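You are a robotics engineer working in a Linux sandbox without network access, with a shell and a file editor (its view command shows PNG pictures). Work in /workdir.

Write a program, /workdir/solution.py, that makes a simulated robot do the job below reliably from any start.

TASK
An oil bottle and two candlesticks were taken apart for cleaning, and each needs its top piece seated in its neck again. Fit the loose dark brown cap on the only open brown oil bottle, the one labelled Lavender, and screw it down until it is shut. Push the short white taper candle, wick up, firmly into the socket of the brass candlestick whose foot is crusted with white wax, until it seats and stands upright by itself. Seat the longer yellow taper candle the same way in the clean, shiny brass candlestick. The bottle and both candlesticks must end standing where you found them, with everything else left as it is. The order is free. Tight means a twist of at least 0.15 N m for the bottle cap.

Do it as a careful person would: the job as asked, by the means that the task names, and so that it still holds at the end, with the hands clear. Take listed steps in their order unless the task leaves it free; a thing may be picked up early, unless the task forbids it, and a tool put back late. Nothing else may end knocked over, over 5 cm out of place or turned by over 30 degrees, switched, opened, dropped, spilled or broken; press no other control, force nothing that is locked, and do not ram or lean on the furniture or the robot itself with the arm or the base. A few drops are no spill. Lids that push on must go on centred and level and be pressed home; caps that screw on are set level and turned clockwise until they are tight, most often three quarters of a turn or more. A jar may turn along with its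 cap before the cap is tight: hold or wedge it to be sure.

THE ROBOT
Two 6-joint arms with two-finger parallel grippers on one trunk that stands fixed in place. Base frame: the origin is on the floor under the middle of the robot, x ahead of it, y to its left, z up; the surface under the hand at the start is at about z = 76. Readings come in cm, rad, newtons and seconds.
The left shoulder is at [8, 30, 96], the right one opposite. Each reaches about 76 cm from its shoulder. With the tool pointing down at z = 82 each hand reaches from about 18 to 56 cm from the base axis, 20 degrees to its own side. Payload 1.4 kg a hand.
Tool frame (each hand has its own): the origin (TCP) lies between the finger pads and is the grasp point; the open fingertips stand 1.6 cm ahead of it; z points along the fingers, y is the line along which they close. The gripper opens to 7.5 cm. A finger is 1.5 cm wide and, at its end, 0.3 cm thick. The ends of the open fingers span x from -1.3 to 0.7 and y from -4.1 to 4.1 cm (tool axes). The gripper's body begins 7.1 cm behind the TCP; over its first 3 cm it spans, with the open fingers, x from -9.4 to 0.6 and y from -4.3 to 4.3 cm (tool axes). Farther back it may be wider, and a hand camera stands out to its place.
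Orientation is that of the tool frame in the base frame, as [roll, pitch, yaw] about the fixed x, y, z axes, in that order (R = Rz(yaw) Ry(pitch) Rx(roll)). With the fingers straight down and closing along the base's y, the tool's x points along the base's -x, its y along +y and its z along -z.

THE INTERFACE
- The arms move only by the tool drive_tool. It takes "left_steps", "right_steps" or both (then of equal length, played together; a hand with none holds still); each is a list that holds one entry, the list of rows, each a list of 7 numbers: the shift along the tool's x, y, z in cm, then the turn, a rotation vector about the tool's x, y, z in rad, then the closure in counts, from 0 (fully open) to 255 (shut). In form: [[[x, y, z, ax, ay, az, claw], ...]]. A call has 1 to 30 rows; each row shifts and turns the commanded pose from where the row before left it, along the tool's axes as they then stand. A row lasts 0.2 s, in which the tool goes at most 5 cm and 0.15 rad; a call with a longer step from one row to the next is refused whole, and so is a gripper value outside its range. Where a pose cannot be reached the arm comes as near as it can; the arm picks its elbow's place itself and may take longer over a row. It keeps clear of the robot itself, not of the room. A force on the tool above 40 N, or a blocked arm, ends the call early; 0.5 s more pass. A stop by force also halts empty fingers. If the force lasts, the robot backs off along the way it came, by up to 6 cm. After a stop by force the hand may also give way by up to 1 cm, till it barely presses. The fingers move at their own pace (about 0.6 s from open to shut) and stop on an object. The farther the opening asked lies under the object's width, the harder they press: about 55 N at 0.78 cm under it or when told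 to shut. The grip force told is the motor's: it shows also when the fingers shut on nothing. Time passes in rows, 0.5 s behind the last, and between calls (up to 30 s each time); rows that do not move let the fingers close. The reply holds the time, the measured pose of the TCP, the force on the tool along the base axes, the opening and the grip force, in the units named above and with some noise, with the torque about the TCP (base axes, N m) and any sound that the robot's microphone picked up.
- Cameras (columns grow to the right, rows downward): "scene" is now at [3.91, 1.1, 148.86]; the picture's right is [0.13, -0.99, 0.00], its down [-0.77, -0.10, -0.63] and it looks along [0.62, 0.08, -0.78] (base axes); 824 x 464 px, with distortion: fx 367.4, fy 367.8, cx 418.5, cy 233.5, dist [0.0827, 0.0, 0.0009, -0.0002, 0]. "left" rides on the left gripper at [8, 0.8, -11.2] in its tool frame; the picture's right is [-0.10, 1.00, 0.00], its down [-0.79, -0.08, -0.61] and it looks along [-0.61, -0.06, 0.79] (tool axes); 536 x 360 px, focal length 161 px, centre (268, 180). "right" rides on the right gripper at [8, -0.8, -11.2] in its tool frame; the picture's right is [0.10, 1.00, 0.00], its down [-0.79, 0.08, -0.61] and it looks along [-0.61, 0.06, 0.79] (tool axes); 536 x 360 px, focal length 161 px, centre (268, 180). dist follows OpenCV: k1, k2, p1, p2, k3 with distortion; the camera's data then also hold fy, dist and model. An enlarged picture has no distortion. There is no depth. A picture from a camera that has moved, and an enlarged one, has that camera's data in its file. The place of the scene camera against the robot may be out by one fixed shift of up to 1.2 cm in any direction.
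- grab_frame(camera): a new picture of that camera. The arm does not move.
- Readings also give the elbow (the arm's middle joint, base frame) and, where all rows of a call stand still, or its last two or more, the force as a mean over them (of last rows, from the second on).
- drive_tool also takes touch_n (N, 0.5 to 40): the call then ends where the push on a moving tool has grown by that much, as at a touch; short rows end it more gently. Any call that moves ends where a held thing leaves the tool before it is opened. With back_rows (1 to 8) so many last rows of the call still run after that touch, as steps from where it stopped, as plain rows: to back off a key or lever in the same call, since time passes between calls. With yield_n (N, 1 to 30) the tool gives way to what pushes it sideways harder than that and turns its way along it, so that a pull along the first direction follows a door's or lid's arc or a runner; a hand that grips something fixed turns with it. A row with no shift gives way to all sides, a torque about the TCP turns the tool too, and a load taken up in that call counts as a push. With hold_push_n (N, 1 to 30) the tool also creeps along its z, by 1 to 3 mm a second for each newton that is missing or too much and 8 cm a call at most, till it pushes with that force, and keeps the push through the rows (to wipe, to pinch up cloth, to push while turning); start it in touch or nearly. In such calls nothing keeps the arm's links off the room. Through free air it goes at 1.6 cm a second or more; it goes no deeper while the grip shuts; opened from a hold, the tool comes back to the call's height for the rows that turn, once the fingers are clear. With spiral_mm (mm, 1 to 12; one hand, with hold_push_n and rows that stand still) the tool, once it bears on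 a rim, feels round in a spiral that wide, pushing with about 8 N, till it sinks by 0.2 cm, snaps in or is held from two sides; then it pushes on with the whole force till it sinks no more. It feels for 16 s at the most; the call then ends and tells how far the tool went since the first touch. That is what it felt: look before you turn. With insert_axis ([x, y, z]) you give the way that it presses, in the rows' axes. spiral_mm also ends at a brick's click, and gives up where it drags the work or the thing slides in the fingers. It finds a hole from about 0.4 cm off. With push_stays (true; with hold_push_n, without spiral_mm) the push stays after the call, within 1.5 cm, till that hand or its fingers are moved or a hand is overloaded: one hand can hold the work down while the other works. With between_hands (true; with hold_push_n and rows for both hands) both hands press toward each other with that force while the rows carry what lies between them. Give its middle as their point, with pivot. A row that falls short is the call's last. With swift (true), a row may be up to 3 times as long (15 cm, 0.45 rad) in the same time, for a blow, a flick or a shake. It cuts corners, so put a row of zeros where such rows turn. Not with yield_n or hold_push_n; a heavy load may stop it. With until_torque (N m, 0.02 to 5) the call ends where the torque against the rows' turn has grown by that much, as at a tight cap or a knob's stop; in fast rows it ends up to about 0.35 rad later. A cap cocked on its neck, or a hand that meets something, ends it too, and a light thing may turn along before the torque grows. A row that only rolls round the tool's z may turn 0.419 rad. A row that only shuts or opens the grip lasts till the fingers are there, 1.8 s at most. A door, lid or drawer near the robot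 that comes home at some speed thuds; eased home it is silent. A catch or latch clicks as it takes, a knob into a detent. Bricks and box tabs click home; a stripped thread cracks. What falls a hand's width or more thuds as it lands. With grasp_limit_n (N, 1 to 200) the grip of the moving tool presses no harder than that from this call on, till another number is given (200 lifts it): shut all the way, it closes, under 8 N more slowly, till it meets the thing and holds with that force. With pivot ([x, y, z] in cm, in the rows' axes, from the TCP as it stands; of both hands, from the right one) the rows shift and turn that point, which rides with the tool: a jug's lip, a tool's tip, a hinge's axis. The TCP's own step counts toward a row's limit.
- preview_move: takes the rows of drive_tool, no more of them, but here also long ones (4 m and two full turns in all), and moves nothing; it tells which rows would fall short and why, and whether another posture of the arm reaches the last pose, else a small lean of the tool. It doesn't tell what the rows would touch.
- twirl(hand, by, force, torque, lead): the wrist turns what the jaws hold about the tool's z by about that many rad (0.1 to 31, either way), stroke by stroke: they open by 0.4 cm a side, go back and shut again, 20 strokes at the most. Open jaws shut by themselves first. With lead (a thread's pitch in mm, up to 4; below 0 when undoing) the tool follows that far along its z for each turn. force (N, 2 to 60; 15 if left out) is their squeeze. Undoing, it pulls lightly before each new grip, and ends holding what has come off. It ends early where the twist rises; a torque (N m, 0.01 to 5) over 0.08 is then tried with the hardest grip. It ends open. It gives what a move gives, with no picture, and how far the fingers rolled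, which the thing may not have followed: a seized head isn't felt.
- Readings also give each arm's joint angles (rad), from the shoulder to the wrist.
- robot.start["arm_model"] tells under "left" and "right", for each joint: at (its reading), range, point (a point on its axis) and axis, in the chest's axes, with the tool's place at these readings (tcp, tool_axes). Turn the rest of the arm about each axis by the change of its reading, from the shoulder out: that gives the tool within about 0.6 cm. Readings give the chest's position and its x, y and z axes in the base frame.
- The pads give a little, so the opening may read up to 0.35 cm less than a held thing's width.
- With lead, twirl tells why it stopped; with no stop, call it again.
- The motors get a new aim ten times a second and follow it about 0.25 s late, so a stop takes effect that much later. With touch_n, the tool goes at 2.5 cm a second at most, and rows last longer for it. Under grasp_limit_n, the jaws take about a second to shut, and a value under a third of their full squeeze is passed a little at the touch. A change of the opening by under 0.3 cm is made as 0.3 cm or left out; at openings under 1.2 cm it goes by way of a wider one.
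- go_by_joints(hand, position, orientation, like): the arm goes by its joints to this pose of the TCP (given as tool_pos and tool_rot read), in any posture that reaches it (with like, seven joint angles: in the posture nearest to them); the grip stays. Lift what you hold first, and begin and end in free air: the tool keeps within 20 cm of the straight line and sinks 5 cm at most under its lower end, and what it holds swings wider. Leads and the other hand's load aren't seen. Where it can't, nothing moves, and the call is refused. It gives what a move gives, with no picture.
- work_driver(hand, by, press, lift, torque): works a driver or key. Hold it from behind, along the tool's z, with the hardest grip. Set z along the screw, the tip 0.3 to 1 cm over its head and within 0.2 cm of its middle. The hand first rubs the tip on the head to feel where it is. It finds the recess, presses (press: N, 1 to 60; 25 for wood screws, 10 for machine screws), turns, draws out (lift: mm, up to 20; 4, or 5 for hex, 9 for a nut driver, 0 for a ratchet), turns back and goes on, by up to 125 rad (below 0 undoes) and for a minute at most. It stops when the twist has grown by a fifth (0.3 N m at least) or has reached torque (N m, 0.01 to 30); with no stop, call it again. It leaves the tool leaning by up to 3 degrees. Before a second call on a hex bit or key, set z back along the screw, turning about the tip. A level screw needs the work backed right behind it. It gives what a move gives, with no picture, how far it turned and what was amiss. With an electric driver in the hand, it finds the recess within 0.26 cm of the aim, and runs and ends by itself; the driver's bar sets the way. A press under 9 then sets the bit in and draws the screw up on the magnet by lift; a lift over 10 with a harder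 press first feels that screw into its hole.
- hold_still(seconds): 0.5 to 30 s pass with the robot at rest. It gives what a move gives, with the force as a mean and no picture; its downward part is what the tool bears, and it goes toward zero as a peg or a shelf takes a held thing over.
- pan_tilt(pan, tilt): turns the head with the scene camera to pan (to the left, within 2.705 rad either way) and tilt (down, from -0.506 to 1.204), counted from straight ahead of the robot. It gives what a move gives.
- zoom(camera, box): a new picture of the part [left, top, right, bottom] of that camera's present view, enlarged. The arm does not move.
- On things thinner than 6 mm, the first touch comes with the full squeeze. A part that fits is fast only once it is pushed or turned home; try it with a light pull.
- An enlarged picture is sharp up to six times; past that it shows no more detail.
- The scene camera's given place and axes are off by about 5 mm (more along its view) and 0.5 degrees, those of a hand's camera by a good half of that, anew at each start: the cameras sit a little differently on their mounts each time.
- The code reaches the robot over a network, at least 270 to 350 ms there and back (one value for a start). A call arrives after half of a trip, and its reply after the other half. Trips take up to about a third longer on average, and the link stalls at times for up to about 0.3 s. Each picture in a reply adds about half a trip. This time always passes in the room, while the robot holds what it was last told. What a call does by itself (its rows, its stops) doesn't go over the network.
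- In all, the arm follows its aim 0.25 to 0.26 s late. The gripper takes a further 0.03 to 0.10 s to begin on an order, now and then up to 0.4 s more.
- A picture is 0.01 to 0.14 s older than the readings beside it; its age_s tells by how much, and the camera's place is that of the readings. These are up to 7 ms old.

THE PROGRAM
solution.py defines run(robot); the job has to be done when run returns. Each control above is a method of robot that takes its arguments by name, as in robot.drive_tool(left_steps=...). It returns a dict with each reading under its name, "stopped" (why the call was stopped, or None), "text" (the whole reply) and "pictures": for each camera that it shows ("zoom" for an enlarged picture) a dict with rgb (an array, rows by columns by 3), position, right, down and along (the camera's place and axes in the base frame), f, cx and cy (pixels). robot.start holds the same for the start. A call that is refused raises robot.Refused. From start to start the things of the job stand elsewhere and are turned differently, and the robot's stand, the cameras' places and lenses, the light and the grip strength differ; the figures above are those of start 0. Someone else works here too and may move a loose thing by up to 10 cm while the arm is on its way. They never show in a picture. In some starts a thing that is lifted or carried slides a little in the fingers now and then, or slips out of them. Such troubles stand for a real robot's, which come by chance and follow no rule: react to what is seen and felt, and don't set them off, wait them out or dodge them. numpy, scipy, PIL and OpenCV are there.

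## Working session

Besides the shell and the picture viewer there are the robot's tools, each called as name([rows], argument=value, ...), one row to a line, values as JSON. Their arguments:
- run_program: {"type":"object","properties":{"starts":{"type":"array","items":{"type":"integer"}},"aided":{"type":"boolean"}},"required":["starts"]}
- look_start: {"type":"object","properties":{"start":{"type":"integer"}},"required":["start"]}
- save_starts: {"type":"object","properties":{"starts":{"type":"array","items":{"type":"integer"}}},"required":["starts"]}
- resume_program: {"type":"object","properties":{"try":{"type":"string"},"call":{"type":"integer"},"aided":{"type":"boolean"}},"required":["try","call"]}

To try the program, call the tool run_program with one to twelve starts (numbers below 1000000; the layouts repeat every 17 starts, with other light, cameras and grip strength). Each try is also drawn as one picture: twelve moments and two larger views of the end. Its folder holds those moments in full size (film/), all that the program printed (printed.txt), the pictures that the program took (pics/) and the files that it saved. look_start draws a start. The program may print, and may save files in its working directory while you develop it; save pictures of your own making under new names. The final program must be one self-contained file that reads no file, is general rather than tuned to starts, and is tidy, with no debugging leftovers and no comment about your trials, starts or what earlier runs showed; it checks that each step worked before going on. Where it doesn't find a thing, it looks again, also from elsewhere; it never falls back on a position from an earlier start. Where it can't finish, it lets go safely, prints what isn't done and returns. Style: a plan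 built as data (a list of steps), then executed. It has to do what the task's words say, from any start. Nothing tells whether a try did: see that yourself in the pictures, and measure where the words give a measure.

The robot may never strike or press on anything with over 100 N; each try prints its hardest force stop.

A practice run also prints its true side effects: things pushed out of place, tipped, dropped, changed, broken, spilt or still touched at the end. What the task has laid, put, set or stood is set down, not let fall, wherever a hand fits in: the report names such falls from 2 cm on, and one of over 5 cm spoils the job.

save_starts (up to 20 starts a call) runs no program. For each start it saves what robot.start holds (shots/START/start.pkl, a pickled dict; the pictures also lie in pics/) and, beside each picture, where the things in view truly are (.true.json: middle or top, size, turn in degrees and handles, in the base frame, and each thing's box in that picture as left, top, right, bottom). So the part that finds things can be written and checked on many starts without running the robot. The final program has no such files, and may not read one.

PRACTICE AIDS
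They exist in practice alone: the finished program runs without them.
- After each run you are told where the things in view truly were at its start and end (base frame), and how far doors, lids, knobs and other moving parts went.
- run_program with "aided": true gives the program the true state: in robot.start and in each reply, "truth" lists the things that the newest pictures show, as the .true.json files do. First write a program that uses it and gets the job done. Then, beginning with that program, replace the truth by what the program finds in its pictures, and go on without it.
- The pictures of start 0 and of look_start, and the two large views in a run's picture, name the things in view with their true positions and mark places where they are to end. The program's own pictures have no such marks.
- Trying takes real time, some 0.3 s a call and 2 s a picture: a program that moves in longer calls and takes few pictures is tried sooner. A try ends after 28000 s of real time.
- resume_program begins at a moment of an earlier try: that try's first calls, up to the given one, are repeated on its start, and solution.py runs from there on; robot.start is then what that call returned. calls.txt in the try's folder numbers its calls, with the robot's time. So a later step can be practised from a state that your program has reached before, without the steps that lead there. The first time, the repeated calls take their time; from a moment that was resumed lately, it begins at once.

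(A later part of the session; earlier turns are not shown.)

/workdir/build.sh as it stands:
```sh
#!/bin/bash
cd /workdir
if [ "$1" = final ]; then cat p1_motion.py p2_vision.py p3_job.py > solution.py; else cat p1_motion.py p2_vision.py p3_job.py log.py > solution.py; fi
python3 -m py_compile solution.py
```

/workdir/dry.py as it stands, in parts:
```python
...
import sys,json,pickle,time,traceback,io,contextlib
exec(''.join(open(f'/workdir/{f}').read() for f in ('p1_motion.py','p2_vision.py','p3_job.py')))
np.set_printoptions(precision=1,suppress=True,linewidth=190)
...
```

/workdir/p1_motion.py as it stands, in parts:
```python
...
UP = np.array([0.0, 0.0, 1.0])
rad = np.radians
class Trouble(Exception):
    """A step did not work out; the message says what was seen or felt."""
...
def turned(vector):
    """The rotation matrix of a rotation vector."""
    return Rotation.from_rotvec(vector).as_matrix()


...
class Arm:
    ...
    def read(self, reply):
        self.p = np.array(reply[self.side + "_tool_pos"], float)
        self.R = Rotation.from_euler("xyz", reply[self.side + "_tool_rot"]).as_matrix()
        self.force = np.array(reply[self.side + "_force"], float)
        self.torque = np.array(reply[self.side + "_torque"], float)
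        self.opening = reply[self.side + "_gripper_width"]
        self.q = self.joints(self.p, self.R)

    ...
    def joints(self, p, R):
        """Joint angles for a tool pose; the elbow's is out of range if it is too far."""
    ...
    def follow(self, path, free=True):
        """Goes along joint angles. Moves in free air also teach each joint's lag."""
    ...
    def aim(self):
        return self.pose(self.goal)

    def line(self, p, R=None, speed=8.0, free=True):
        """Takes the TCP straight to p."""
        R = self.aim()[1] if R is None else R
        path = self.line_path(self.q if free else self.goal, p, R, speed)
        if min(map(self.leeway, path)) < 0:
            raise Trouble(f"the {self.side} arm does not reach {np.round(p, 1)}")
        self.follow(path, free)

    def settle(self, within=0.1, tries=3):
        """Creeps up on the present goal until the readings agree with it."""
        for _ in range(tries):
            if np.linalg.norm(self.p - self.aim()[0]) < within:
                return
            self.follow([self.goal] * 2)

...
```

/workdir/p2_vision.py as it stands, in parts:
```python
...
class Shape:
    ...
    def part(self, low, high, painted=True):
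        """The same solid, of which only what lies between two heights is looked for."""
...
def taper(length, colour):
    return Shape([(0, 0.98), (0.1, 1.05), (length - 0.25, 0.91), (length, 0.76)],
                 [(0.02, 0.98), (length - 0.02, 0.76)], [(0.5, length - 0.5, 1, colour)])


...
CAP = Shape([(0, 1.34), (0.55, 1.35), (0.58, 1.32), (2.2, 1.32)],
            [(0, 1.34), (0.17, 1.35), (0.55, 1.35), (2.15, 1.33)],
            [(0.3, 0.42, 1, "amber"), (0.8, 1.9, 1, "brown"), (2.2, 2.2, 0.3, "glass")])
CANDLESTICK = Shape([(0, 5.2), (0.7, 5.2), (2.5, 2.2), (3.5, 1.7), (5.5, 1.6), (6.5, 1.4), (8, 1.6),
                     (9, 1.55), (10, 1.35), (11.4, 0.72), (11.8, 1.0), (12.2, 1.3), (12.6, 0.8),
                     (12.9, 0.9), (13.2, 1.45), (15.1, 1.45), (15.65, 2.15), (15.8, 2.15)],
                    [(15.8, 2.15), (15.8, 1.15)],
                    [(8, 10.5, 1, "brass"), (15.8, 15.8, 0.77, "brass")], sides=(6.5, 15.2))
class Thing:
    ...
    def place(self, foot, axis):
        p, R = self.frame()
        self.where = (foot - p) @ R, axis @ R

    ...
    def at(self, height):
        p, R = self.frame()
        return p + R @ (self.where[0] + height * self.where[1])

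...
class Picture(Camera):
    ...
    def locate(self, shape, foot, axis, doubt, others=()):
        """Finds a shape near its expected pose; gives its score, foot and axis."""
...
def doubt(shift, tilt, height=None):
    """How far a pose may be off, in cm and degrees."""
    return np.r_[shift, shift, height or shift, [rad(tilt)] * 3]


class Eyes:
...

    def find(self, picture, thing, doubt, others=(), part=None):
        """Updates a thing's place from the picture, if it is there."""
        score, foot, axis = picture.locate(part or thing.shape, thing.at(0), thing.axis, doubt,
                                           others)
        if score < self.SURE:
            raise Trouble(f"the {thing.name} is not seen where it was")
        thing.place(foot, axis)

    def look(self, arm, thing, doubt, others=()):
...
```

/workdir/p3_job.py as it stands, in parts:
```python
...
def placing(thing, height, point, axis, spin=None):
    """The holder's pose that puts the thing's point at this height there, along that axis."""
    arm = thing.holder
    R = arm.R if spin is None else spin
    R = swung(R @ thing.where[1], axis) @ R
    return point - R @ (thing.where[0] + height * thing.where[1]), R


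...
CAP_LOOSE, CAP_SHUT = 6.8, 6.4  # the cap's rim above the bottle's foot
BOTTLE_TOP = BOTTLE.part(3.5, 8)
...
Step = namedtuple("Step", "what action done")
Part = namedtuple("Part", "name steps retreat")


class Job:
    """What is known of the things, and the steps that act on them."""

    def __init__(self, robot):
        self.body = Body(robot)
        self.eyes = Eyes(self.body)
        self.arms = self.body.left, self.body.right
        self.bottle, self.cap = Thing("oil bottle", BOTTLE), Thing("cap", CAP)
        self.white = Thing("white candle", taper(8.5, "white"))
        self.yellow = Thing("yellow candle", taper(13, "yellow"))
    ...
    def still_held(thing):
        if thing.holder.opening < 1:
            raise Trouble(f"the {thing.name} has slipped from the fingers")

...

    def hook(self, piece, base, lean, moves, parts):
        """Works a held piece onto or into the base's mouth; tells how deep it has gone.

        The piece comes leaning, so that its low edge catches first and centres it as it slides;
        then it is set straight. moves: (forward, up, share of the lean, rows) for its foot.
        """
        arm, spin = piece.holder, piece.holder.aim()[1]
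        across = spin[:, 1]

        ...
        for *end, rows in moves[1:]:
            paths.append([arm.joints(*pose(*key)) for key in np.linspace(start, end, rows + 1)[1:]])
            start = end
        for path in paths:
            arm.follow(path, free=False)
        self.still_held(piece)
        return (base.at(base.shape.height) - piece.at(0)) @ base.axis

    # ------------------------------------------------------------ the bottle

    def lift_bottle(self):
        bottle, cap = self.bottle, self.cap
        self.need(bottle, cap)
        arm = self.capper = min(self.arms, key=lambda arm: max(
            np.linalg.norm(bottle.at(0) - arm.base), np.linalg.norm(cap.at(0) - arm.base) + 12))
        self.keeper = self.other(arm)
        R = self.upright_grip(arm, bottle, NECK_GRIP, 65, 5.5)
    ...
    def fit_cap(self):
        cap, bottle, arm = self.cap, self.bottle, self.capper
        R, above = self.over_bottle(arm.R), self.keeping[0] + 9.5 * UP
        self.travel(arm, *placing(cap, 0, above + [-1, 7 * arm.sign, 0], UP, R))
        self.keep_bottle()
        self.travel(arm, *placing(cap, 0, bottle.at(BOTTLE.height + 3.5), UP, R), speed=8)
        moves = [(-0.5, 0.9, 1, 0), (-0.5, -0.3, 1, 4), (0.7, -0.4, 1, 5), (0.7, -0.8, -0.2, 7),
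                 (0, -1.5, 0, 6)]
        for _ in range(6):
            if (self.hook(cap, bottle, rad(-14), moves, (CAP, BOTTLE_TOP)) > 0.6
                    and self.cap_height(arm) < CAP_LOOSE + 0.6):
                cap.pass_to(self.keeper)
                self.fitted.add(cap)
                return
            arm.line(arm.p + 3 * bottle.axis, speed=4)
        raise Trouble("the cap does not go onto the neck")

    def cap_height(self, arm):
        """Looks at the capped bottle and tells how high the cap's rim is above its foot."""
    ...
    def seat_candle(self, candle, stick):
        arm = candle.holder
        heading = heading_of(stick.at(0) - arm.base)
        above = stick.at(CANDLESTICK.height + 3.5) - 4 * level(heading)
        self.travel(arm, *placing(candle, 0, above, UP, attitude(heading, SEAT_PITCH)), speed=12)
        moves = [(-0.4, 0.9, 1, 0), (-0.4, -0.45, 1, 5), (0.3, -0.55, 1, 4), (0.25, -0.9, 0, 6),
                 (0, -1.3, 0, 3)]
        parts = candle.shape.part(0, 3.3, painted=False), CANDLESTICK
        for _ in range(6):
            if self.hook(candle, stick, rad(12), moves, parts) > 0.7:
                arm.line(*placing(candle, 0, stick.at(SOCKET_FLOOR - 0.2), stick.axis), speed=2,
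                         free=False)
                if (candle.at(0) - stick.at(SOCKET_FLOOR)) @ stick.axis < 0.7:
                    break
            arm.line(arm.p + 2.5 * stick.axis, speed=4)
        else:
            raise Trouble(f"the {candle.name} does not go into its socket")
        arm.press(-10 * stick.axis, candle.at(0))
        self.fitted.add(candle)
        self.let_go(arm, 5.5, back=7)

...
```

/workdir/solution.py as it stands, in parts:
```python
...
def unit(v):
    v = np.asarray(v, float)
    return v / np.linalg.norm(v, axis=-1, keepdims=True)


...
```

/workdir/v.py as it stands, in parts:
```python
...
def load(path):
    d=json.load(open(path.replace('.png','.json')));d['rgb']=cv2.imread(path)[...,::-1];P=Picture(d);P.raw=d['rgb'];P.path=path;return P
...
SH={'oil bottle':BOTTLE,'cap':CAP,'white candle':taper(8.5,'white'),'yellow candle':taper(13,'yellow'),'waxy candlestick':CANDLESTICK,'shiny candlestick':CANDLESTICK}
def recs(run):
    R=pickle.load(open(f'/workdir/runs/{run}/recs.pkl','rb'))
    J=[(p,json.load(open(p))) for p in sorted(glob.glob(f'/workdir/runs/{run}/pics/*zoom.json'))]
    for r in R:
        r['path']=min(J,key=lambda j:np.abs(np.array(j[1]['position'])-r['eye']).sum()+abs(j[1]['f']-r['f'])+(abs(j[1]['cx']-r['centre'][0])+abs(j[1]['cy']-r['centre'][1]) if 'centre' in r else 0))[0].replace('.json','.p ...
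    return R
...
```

```bash
cd /workdir && cp solution.py old/solution_030.py && cat > bias.py <<'EOF'
from v import *
def tax(T):
    return T
runs=sys.argv[1:]
for run in runs:
    R=recs(run)
    for r in R:
        if r['step']=='seat_candle' and r['true'] and 'candle' in r['name'] and 'stick' not in r['name']:
            s=[x for x in R if x['n']==r['n'] and 'stick' in x['name']]
            if not s:continue
            s=s[0];L=SH[r['name']].height
            sc,f,a=r['out'];ss,fs,as_=s['out']
            est=f+a*L/2-(fs+as_*15.8)
            tru=np.array(r['true']['centre'])-(np.array(s['true']['centre'])+[0,0,7.9])
            view=unit(f-r['eye'])
            print(run,r['n'],r['name'][:6],'sc %.2f %.2f'%(sc,ss),'est',est,'true',tru,'err',est-tru,'tilt est %.0f true %d'%(np.degrees(np.arccos(a@as_)),r['true']['tilt']),'dist %.1f %.1f'%(np.linalg.norm(f-r['eye']),np.linalg.norm(fs+as_*15.8-r['eye'])),'view',view)
EOF
python3 bias.py 028_start7 028_start4 029_start5 029_start6; python3 - <<'EOF'
import pickle
R=pickle.load(open('/workdir/runs/029_start5/recs.pkl','rb'))
print([r['true'] for r in R if r['step']=='seat_candle'][:2])
EOF
```

```text
028_start7 156 white  sc 0.57 0.78 est [0.59 0.44 6.07] true [0.7 0.2 6.1] err [-0.11  0.24 -0.03] tilt est 12 true 12 dist 14.1 15.1 view [ 0.94 -0.21 -0.25]
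028_start7 158 white  sc 0.52 0.74 est [0.45 0.23 4.85] true [0.5 0.  4.9] err [-0.05  0.23 -0.05] tilt est 12 true 12 dist 14.1 14.8 view [ 0.94 -0.2  -0.26]
028_start4 148 white  sc 0.49 0.72 est [-0.74 -0.28  6.09] true [-0.6  0.   6.6] err [-0.14 -0.28 -0.51] tilt est 11 true 10 dist 14.1 16.3 view [ 0.93 -0.22 -0.29]
028_start4 150 white  sc 0.66 0.68 est [ 0.49 -0.37  4.94] true [ 0.5 -0.1  5. ] err [-0.01 -0.27 -0.06] tilt est 13 true 11 dist 14.1 14.9 view [ 0.93 -0.22 -0.29]
028_start4 160 white  sc 0.50 0.79 est [ 0.72 -0.58  6.2 ] true [ 0.7 -0.3  6.5] err [ 0.02 -0.28 -0.3 ] tilt est 11 true 11 dist 14.1 15.0 view [ 0.93 -0.21 -0.3 ]
028_start4 162 white  sc 0.62 0.71 est [ 0.62 -0.49  5.08] true [ 0.6 -0.2  5.1] err [ 0.02 -0.29 -0.02] tilt est 12 true 12 dist 14.2 14.8 view [ 0.93 -0.2  -0.3 ]
029_start5 143 white  sc 0.77 0.70 est [ 0.08 -0.65  5.74] true [ 0.6 -0.7  5.6] err [-0.52  0.05  0.14] tilt est 14 true 14 dist 15.2 16.5 view [ 0.84 -0.27 -0.48]
029_start5 145 white  sc 0.79 0.63 est [ 0.15 -0.16  4.73] true [ 0.7 -0.3  4.5] err [-0.55  0.14  0.23] tilt est 12 true 12 dist 15.1 15.9 view [ 0.86 -0.26 -0.45]
029_start5 153 white  sc 0.86 0.72 est [ 0.16 -0.1   6.63] true [ 0.8 -0.2  6.4] err [-0.64  0.1   0.23] tilt est 11 true 12 dist 15.2 16.8 view [ 0.86 -0.26 -0.45]
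029_start5 155 white  sc 0.82 0.62 est [ 0.15 -0.33  4.69] true [ 0.8 -0.5  4.4] err [-0.65  0.17  0.29] tilt est 12 true 13 dist 15.1 15.8 view [ 0.85 -0.25 -0.47]
029_start5 163 white  sc 0.86 0.75 est [ 0.14 -0.29  6.64] true [ 0.8 -0.4  6.4] err [-0.66  0.11  0.24] tilt est 11 true 13 dist 15.1 16.8 view [ 0.85 -0.25 -0.46]
029_start5 165 white  sc 0.82 0.61 est [ 0.22 -0.17  5.  ] true [ 0.9 -0.3  4.7] err [-0.68  0.13  0.3 ] tilt est 12 true 14 dist 15.1 16.0 view [ 0.84 -0.25 -0.48]
029_start5 207 yellow sc 0.58 0.86 est [2.14 0.93 9.02] true [2.  0.4 9.1] err [ 0.14  0.53 -0.08] tilt est 10 true 11 dist 15.1 15.6 view [ 0.88  0.23 -0.42]
029_start5 209 yellow sc 0.65 0.64 est [1.17 0.16 7.16] true [ 1.1 -0.2  7.2] err [ 0.07  0.36 -0.04] tilt est 12 true 13 dist 15.0 15.9 view [ 0.86  0.21 -0.46]
029_start6 144 white  sc 0.78 0.61 est [-0.39  0.93  6.44] true [-0.2  0.9  6.3] err [-0.19  0.03  0.14] tilt est 12 true 13 dist 15.0 17.5 view [ 0.85 -0.24 -0.46]
029_start6 146 white  sc 0.82 0.58 est [ 0.41 -0.14  5.13] true [ 0.7 -0.2  5. ] err [-0.29  0.06  0.13] tilt est 12 true 13 dist 15.0 15.9 view [ 0.85 -0.24 -0.47]
029_start6 189 yellow sc 0.76 0.76 est [0.6 0.9 8.4] true [0.6 1.5 8.3] err [-0.  -0.6  0.1] tilt est 13 true 14 dist 14.9 16.4 view [ 0.85  0.25 -0.45]
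029_start6 191 yellow sc 0.61 0.64 est [ 0.76 -0.3   7.2 ] true [0.9 0.3 7.2] err [-0.14 -0.6  -0.  ] tilt est 12 true 13 dist 14.9 15.8 view [ 0.85  0.28 -0.44]
[{'name': 'white taper candle', 'centre': [61.6, 16.3, 97.4], 'size': [2.1, 2.0, 8.5], 'yaw': 80.0, 'tilt': 14, 'foot_top_z': [93.0, 101.7]}, {'name': 'waxy candlestick', 'centre': [61.0, 17.0, 83.9], 'size': [9.1, 9.1, 15.8], 'yaw': -90.0, 'tilt': 0, 'foot_top_z': [76.0, 91.8]}]
```

```bash
cd /workdir && cat > bias.py <<'EOF'
from v import *
# errors of (piece middle - base top) against the truth, in view axes (right, down, along), for the prior and the fit
for run in sys.argv[2:]:
    R=recs(run);first=True
    for r in R:
        if r['step']==sys.argv[1] and r['true'] and r['name'] in ('cap','white candle','yellow candle'):
            s=[x for x in R if x['n']==r['n'] and x is not r]
            if not s:continue
            s=s[0];L=SH[r['name']].height;H=SH[s['name']].height
            sc,f,a=r['out'];ss,fs,as_=s['out']
            if (f-fs)@as_<H+0.1:continue
            top=fs+as_*H
            if sys.argv[1]=='seat_candle':
                Q=Rotation.align_vectors([UP],[as_])[0].as_matrix();ta=UP
            else:Q=np.eye(3);ta=as_
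            tru=np.array(r['true']['centre'])-(np.array(s['true']['centre'])+ta*H/2)
            v=unit(f-r['eye']);rt=unit(np.cross(v,UP));V=np.c_[rt,np.cross(v,rt),v]
            e=lambda f,a:(Q@(f+a*L/2-top)-tru)@V
            print(run[:10],r['n'],r['name'][:6],'sc %.2f %.2f'%(sc,ss),'prior err',e(r['foot'],r['axis']),'fit err',e(f,a),'turned',np.degrees(np.cross(r['axis'],a)@V).round(1),'base lean',np.degrees(as_[:2]).round(1),'t',r['true']['tilt'],s['true']['tilt'])
EOF
python3 bias.py seat_candle 028_start7 028_start4 029_start5 029_start6; python3 bias.py fit_cap 028_start7 028_start4 029_start5 029_start6 ; ls runs
```

```text
028_start7 156 white  sc 0.57 0.78 prior err [-0.35 -0.02 -0.24] fit err [ 0.01  0.05 -0.11] turned [ 1.1  0.  -0.7] base lean [0.1 2.1] t 12 0
028_start7 158 white  sc 0.52 0.74 prior err [-0.    0.06 -0.08] fit err [-0.02  0.06 -0.06] turned [-0.  -0.   0.2] base lean [0.3 2.3] t 12 0
028_start4 148 white  sc 0.49 0.72 prior err [-0.04  0.07 -0.14] fit err [ 0.07  0.6  -0.14] turned [-0.3  0.  -0.3] base lean [ 1.7 -2.7] t 10 0
028_start4 150 white  sc 0.66 0.68 prior err [ 0.03  0.53 -0.13] fit err [ 0.04  0.07 -0.14] turned [-0.  -0.   0.2] base lean [ 1.7 -3.1] t 11 0
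028_start4 160 white  sc 0.50 0.79 prior err [-0.04  0.04 -0.1 ] fit err [-0.03  0.31 -0.11] turned [ 0.6  0.  -0.1] base lean [ 1.9 -3.2] t 11 0
028_start4 162 white  sc 0.62 0.71 prior err [ 0.08  0.29 -0.15] fit err [ 0.04  0.02 -0.14] turned [0.2 0.  0.2] base lean [ 1.9 -3.1] t 12 0
029_start5 143 white  sc 0.77 0.70 prior err [-0.51 -0.13 -0.15] fit err [ 0.03  0.04 -0.38] turned [ 0.1  0.2 -0.8] base lean [-1.8 -0.3] t 14 0
029_start5 145 white  sc 0.79 0.63 prior err [-0.05 -0.15 -0.4 ] fit err [-0.05 -0.02 -0.45] turned [ 0.1 -0.   0.1] base lean [-2.2 -0.2] t 12 0
029_start5 153 white  sc 0.86 0.72 prior err [-0.02  0.08 -0.45] fit err [-0.02 -0.   -0.49] turned [ 1.  -0.   0.2] base lean [-1.9 -0.3] t 12 0
029_start5 155 white  sc 0.82 0.62 prior err [-0.01 -0.02 -0.57] fit err [-0.03 -0.02 -0.58] turned [ 0.3  0.  -0.1] base lean [-2.1 -0. ] t 13 0
029_start5 163 white  sc 0.86 0.75 prior err [ 0.01 -0.04 -0.47] fit err [-0.01  0.01 -0.52] turned [ 0.6  0.1 -0.2] base lean [-1.9 -0.3] t 13 0
029_start5 165 white  sc 0.82 0.61 prior err [-0.04  0.03 -0.58] fit err [-0.   -0.01 -0.6 ] turned [ 0.1 -0.   0.1] base lean [-2.1 -0.3] t 14 0
029_start5 207 yellow sc 0.58 0.86 prior err [-0.23  0.17 -0.21] fit err [-0.18  0.04 -0.14] turned [ 0.3  0.1 -0.5] base lean [2.  2.5] t 11 0
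029_start5 209 yellow sc 0.65 0.64 prior err [-0.02  0.09 -0.13] fit err [ 0.02  0.1  -0.16] turned [-0.3 -0.   0.2] base lean [1.9 3.4] t 13 0
029_start6 144 white  sc 0.78 0.61 prior err [-0.01 -0.11 -0.18] fit err [-0.01 -0.   -0.28] turned [-0.2  0.1 -0.4] base lean [ 0.4 -0.4] t 13 0
029_start6 146 white  sc 0.82 0.58 prior err [-0.01 -0.01 -0.32] fit err [ 0.01  0.04 -0.35] turned [ 0.2  0.  -0.2] base lean [ 0.3 -0.3] t 13 0
029_start6 189 yellow sc 0.76 0.76 prior err [-0.15  0.12 -0.04] fit err [-0.01  0.01 -0.05] turned [ 0.7  0.1 -0.4] base lean [ 0.3 -4.1] t 14 0
029_start6 191 yellow sc 0.61 0.64 prior err [-0.09  0.07 -0.16] fit err [ 0.01  0.08 -0.18] turned [-0.1 -0.1  0.3] base lean [ 0.3 -4.2] t 13 0
028_start7 44 cap sc 0.70 0.57 prior err [-0.53  0.06  0.23] fit err [-0.21  0.06  0.01] turned [ 0.6 -0.   0. ] base lean [1.5 1.6] t 13 1
028_start7 46 cap sc 0.67 0.67 prior err [-0.13 -0.03  0.02] fit err [-0.13 -0.04 -0.02] turned [-0.1  0.1 -0.1] base lean [1.4 1.8] t 12 1
028_start7 54 cap sc 0.69 0.59 prior err [-0.19  0.02  0.04] fit err [-0.18 -0.    0.06] turned [-0.1 -0.5  0.5] base lean [1.7 2.6] t 13 2
028_start7 56 cap sc 0.70 0.74 prior err [-0.13 -0.06  0.09] fit err [-0.16 -0.03  0.08] turned [-0.1  0.2 -0.2] base lean [1.7 2.6] t 13 2
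028_start4 44 cap sc 0.58 0.57 prior err [-0.28 -0.31  0.48] fit err [ 0.08 -0.31  0.27] turned [-1.7 -0.8  0.8] base lean [1.1 0.6] t 16 2
028_start4 46 cap sc 0.56 0.58 prior err [ 0.15 -0.14  0.36] fit err [ 0.12 -0.18  0.35] turned [-0.5  0.4 -0.4] base lean [1.1 0.1] t 17 2
029_start5 44 cap sc 0.72 0.67 prior err [-0.1   0.19  0.1 ] fit err [ 0.09  0.05 -0.12] turned [-1.3 -1.3  1.3] base lean [0.7 1. ] t 12 2
029_start5 46 cap sc 0.72 0.80 prior err [ 0.11 -0.02 -0.06] fit err [ 0.07  0.03 -0.1 ] turned [-0.3  0.1 -0.1] base lean [0.4 1.2] t 13 2
029_start6 43 cap sc 0.67 0.58 prior err [ 0.05 -0.02  0.31] fit err [0.01 0.02 0.15] turned [ 0.8 -0.7  0.7] base lean [2.1 1. ] t 14 3
029_start6 45 cap sc 0.69 0.73 prior err [0.03 0.05 0.12] fit err [0.01 0.03 0.12] turned [-0.4  0.1 -0.1] base lean [2.1 1.1] t 12 3
002_start0
003_start0
004_start0
005_start1
006_start0
007_start0
008_start0
009_start0
010_start0
011_start0
012_start0
013_start0
014_start0
015_start2
015_start3
016_start2
017_start2
017_start3
017_start7
018_start10
018_start3
019_start10
020_start10
021_start10
022_start0
022_start7
023_start0
023_start7
024_start0
025_start0
026_start0
027_start0
028_start4
028_start7
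029_start5
029_start6
030_start8
030_start9
```

```bash
cd /workdir && python3 - <<'EOF'
import re
s=open('p3_job.py').read()
old=s[s.index("    def hook(self, piece, base, lean, moves, parts):"):s.index("    # ------------------------------------------------------------ the bottle")]
new='''    def hook(self, piece, base, way):
        """Works a held piece onto or into the base's mouth; tells how deep it has gone."""
        arm, spin = piece.holder, piece.holder.aim()[1]
        across = spin[:, 1]

        def pose(forward, up, share):
            ahead = unit(np.cross(across, base.axis))
            foot = base.at(base.shape.height) + forward * ahead + up * base.axis
            return placing(piece, 0, foot, turned(share * way.lean * across) @ base.axis, spin)

        start = np.array(way.moves[0][:3], float)
        arm.line(*pose(start[0], 2.5, 1))
        for in_hand, of_base in ((doubt(0.6, 6), doubt(1.2, 3)), (doubt(0.3, 3), doubt(0.3, 3))):
            self.still_held(piece)
            picture = self.eyes.picture(arm, [base.at(base.shape.height - 5), piece.at(2.5)], 1.8)
            self.eyes.find(picture, piece, in_hand, part=way.piece, slack=way.slack)
            self.eyes.find(picture, base, of_base, [piece], way.base)
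            arm.line(*pose(*start), speed=3)
        arm.settle(0.15, 2)
        paths = []
        for *end, rows in way.moves[1:]:
            paths.append([arm.joints(*pose(*key)) for key in np.linspace(start, end, rows + 1)[1:]])
            start = end
        for path in paths:
            arm.follow(path, free=False)
        self.still_held(piece)
        return (base.at(base.shape.height) - piece.at(0)) @ base.axis

'''
s=s.replace(old,new)
s=s.replace('''Part = namedtuple("Part", "name steps retreat")
''','''Part = namedtuple("Part", "name steps retreat")

# A piece comes leaning, so that its low edge catches first and centres it as it slides; then it
# is set straight. moves: (forward, up, share of the lean, rows) for its foot; piece and base:
# what the hand's camera sees of the two; slack: how ill the piece's width tells its distance.
Hook = namedtuple("Hook", "lean moves piece base slack")
CAP_HOOK = Hook(rad(-14), [(-0.5, 0.9, 1, 0), (-0.5, -0.3, 1, 4), (0.7, -0.4, 1, 5),
                           (0.7, -0.8, -0.2, 7), (0, -1.5, 0, 6)], CAP, BOTTLE_TOP, 0)
CANDLE_HOOK = Hook(rad(12), [(-0.8, 0.9, 1, 0), (-0.8, -0.35, 1, 5), (0.3, -0.55, 1, 6),
                             (0.2, -0.9, 0, 6), (-0.1, -1.3, 0, 3)],
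                   taper(8.5, "white").part(0, 3.3, painted=False), CANDLESTICK, 0.5)
''')
s=s.replace('''        moves = [(-0.5, 0.9, 1, 0), (-0.5, -0.3, 1, 4), (0.7, -0.4, 1, 5), (0.7, -0.8, -0.2, 7),
                 (0, -1.5, 0, 6)]
        for _ in range(6):
            if (self.hook(cap, bottle, rad(-14), moves, (CAP, BOTTLE_TOP)) > 0.6
                    and self.cap_height(arm) < CAP_LOOSE + 0.6):
''','''        for _ in range(6):
            if self.hook(cap, bottle, CAP_HOOK) > 0.6 and self.cap_height(arm) < CAP_LOOSE + 0.6:
''')
s=s.replace('''        moves = [(-0.4, 0.9, 1, 0), (-0.4, -0.45, 1, 5), (0.3, -0.55, 1, 4), (0.25, -0.9, 0, 6),
                 (0, -1.3, 0, 3)]
        parts = candle.shape.part(0, 3.3, painted=False), CANDLESTICK
        for _ in range(6):
            if self.hook(candle, stick, rad(12), moves, parts) > 0.7:
''','''        way = CANDLE_HOOK._replace(piece=candle.shape.part(0, 3.3, painted=False))
        for _ in range(6):
            if self.hook(candle, stick, way) > 0.7:
''')
s=s.replace('''(0.2, -0.9, 0, 6), (-0.1, -1.3, 0, 3)],
                   taper(8.5, "white").part(0, 3.3, painted=False), CANDLESTICK, 0.5)''','''(0.2, -0.9, 0, 6), (-0.1, -1.3, 0, 3)], None, CANDLESTICK, 0.5)''')
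open('p3_job.py','w').write(s)
s=open('p2_vision.py').read()
s=s.replace('''    def find(self, picture, thing, doubt, others=(), part=None):
        """Updates a thing's place from the picture, if it is there."""
        score, foot, axis = picture.locate(part or thing.shape, thing.at(0), thing.axis, doubt,
                                           others)
        if score < self.SURE:
            raise Trouble(f"the {thing.name} is not seen where it was")
        thing.place(foot, axis)
''','''    def find(self, picture, thing, doubt, others=(), part=None, slack=0):
        """Updates a thing's place from the picture, if it is there.

        Its distance from the camera changes only by what the picture shows beyond the slack.
        """
        score, foot, axis = picture.locate(part or thing.shape, thing.at(0), thing.axis, doubt,
                                           others)
        if score < self.SURE:
            raise Trouble(f"the {thing.name} is not seen where it was")
        known = np.linalg.norm(np.cross(thing.at(0) - picture.eye, thing.axis))
        seen = np.linalg.norm(np.cross(foot - picture.eye, axis))
        thing.place(foot + (foot - picture.eye) * np.clip(known - seen, -slack, slack) / seen, axis)
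''')
open('p2_vision.py','w').write(s)
EOF
echo '{}' > dev.json; ./build.sh && cat dry.py | head -60
```

```text
# kinematic dry run of the plan: python3 dry.py [moved] 
import sys,json,pickle,time,traceback,io,contextlib
exec(''.join(open(f'/workdir/{f}').read() for f in ('p1_motion.py','p2_vision.py','p3_job.py')))
np.set_printoptions(precision=1,suppress=True,linewidth=190)
TRUE={'oil bottle':'lavender oil bottle','cap':'bottle cap','white candle':'white taper candle','yellow candle':'yellow taper candle','waxy candlestick':'waxy candlestick','shiny candlestick':'brass candlestick'}
class Fake:
    class Refused(Exception):pass
    def __init__(s,k):
        s.start=pickle.load(open(f'shots/{k}/start.pkl','rb'));s.r={k:v for k,v in s.start.items() if k!='pictures'};s.r['stopped']=None;s.rows=0;s.calls=0;s.tw=0;s.minroom=(9,'')
    def drive_tool(s,**a):
        s.calls+=1;J=s.job
        for arm in J.arms:
            side=arm.side
            if side+'_steps' not in a:continue
            p=np.array(s.r[side+'_tool_pos']);R=Rotation.from_euler('xyz',s.r[side+'_tool_rot']).as_matrix()
            ob=J.obstacles(arm);ld=J.load(arm)
            for row in a[side+'_steps'][0]:
                p=p+R@row[:3];R=R@turned(row[3:6]);s.rows+=1
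                q=arm.joints(p,R)
                if arm.leeway(q)<.01:print('LIMIT',side,s.step,q)
            w=7.5*(1-row[6]/255)
            if w<.1 and J.held(arm):w=arm.opening
            elif w<.1:
                th=min((t for t in J.things if t.where),key=lambda t:np.linalg.norm(t.balls()[:,:3]-p,axis=1).min());h=(p-th.at(0))@th.axis
                w=2*float(th.shape.radius(min(h,th.shape.height-.3)))-.05
                if J.cap in J.fitted and side==J.capper.side and J.bottle.holder:w=2.6
            s.r[side+'_tool_pos']=p;s.r[side+'_tool_rot']=Rotation.from_matrix(R).as_euler('xyz');s.r[side+'_gripper_width']=w
            if s.step=='screw it tight':s.tw+=1;s.r[side+'_torque']=[0,0,.8*(s.tw>33)]
        return dict(s.r)
Arm.lead=lambda s:np.zeros(6)
Eyes.picture=lambda *a:None;Eyes.find=lambda *a,**k:None
def trial(k,moved=None):
    F=Fake(k);J=Job(F);F.job=J;T={}
    base=json.load(open(f'shots/{k}/pics/000_scene.true.json'))['things'];T={t['name']:t for t in base if t['name']!='bottle cap' or t['centre'][0]<70}
    sh=np.array(T['bottle cap']['centre'])-[39,13,77.1]
    C={'white candle':[40.7,30,77]+sh,'yellow candle':[38.5,-21,77]+sh,'waxy candlestick':[56,22,83.9]+sh,'shiny candlestick':[56,-13,83.9]+sh,'cap':T['bottle cap']['centre'],'oil bottle':T['lavender oil bottle']['centre']}
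    for t in J.things:
        ax=np.array([-1.,0,0]) if t.name.endswith('candle') else UP;t.place(np.array(C[t.name])-ax*t.shape.height/2,ax)
    J.table_reaches=32+sh[0];note=''
    if moved is not None:
        rng=np.random.default_rng(moved);t=J.things[rng.integers(4)];f,a=t.at(0),t.axis;m=t.middle
        while True:
            m2=m+rng.uniform(5,10)*level(rng.uniform(0,7));a2=turned([0,0,rng.uniform(-.6,.6) if moved%3 else rng.uniform(-3,3)])@a;t.place(m2-a2*t.shape.height/2,a2)
            if min(gap(t.balls(),o.balls()) for o in J.things if o is not t)>.3 and m2[0]>29+sh[0]:break
        note=f'{t.name} -> {m2} {np.degrees(heading_of(a2)):.0f}'
    def survey():J.park(*J.arms)
    J.need=lambda *a:None
    J.check_bottle=lambda:(survey(),J.checked.add(J.bottle));J.check_candle=lambda c,s:(survey(),J.checked.add(c))
    J.cap_height=lambda arm:(J.cap.place(J.bottle.at(6.4),J.bottle.axis),6.4)[1]
    t0=time.time();F.step='survey';survey();out=[]
    for name,steps,_ in J.plan():
        try:
            for st in steps:
                F.step=st.what
                if not st.done():st.action()
        except Trouble as e:out.append(f'{name}/{st.what}: {e}');break
    if not out:
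        for arm in J.arms:J.park(arm)
    print(k,note,'calls',F.calls,'rows',F.rows,'%.1fs'%(time.time()-t0),out or 'ok',flush=True)
if __name__=='__main__':
```

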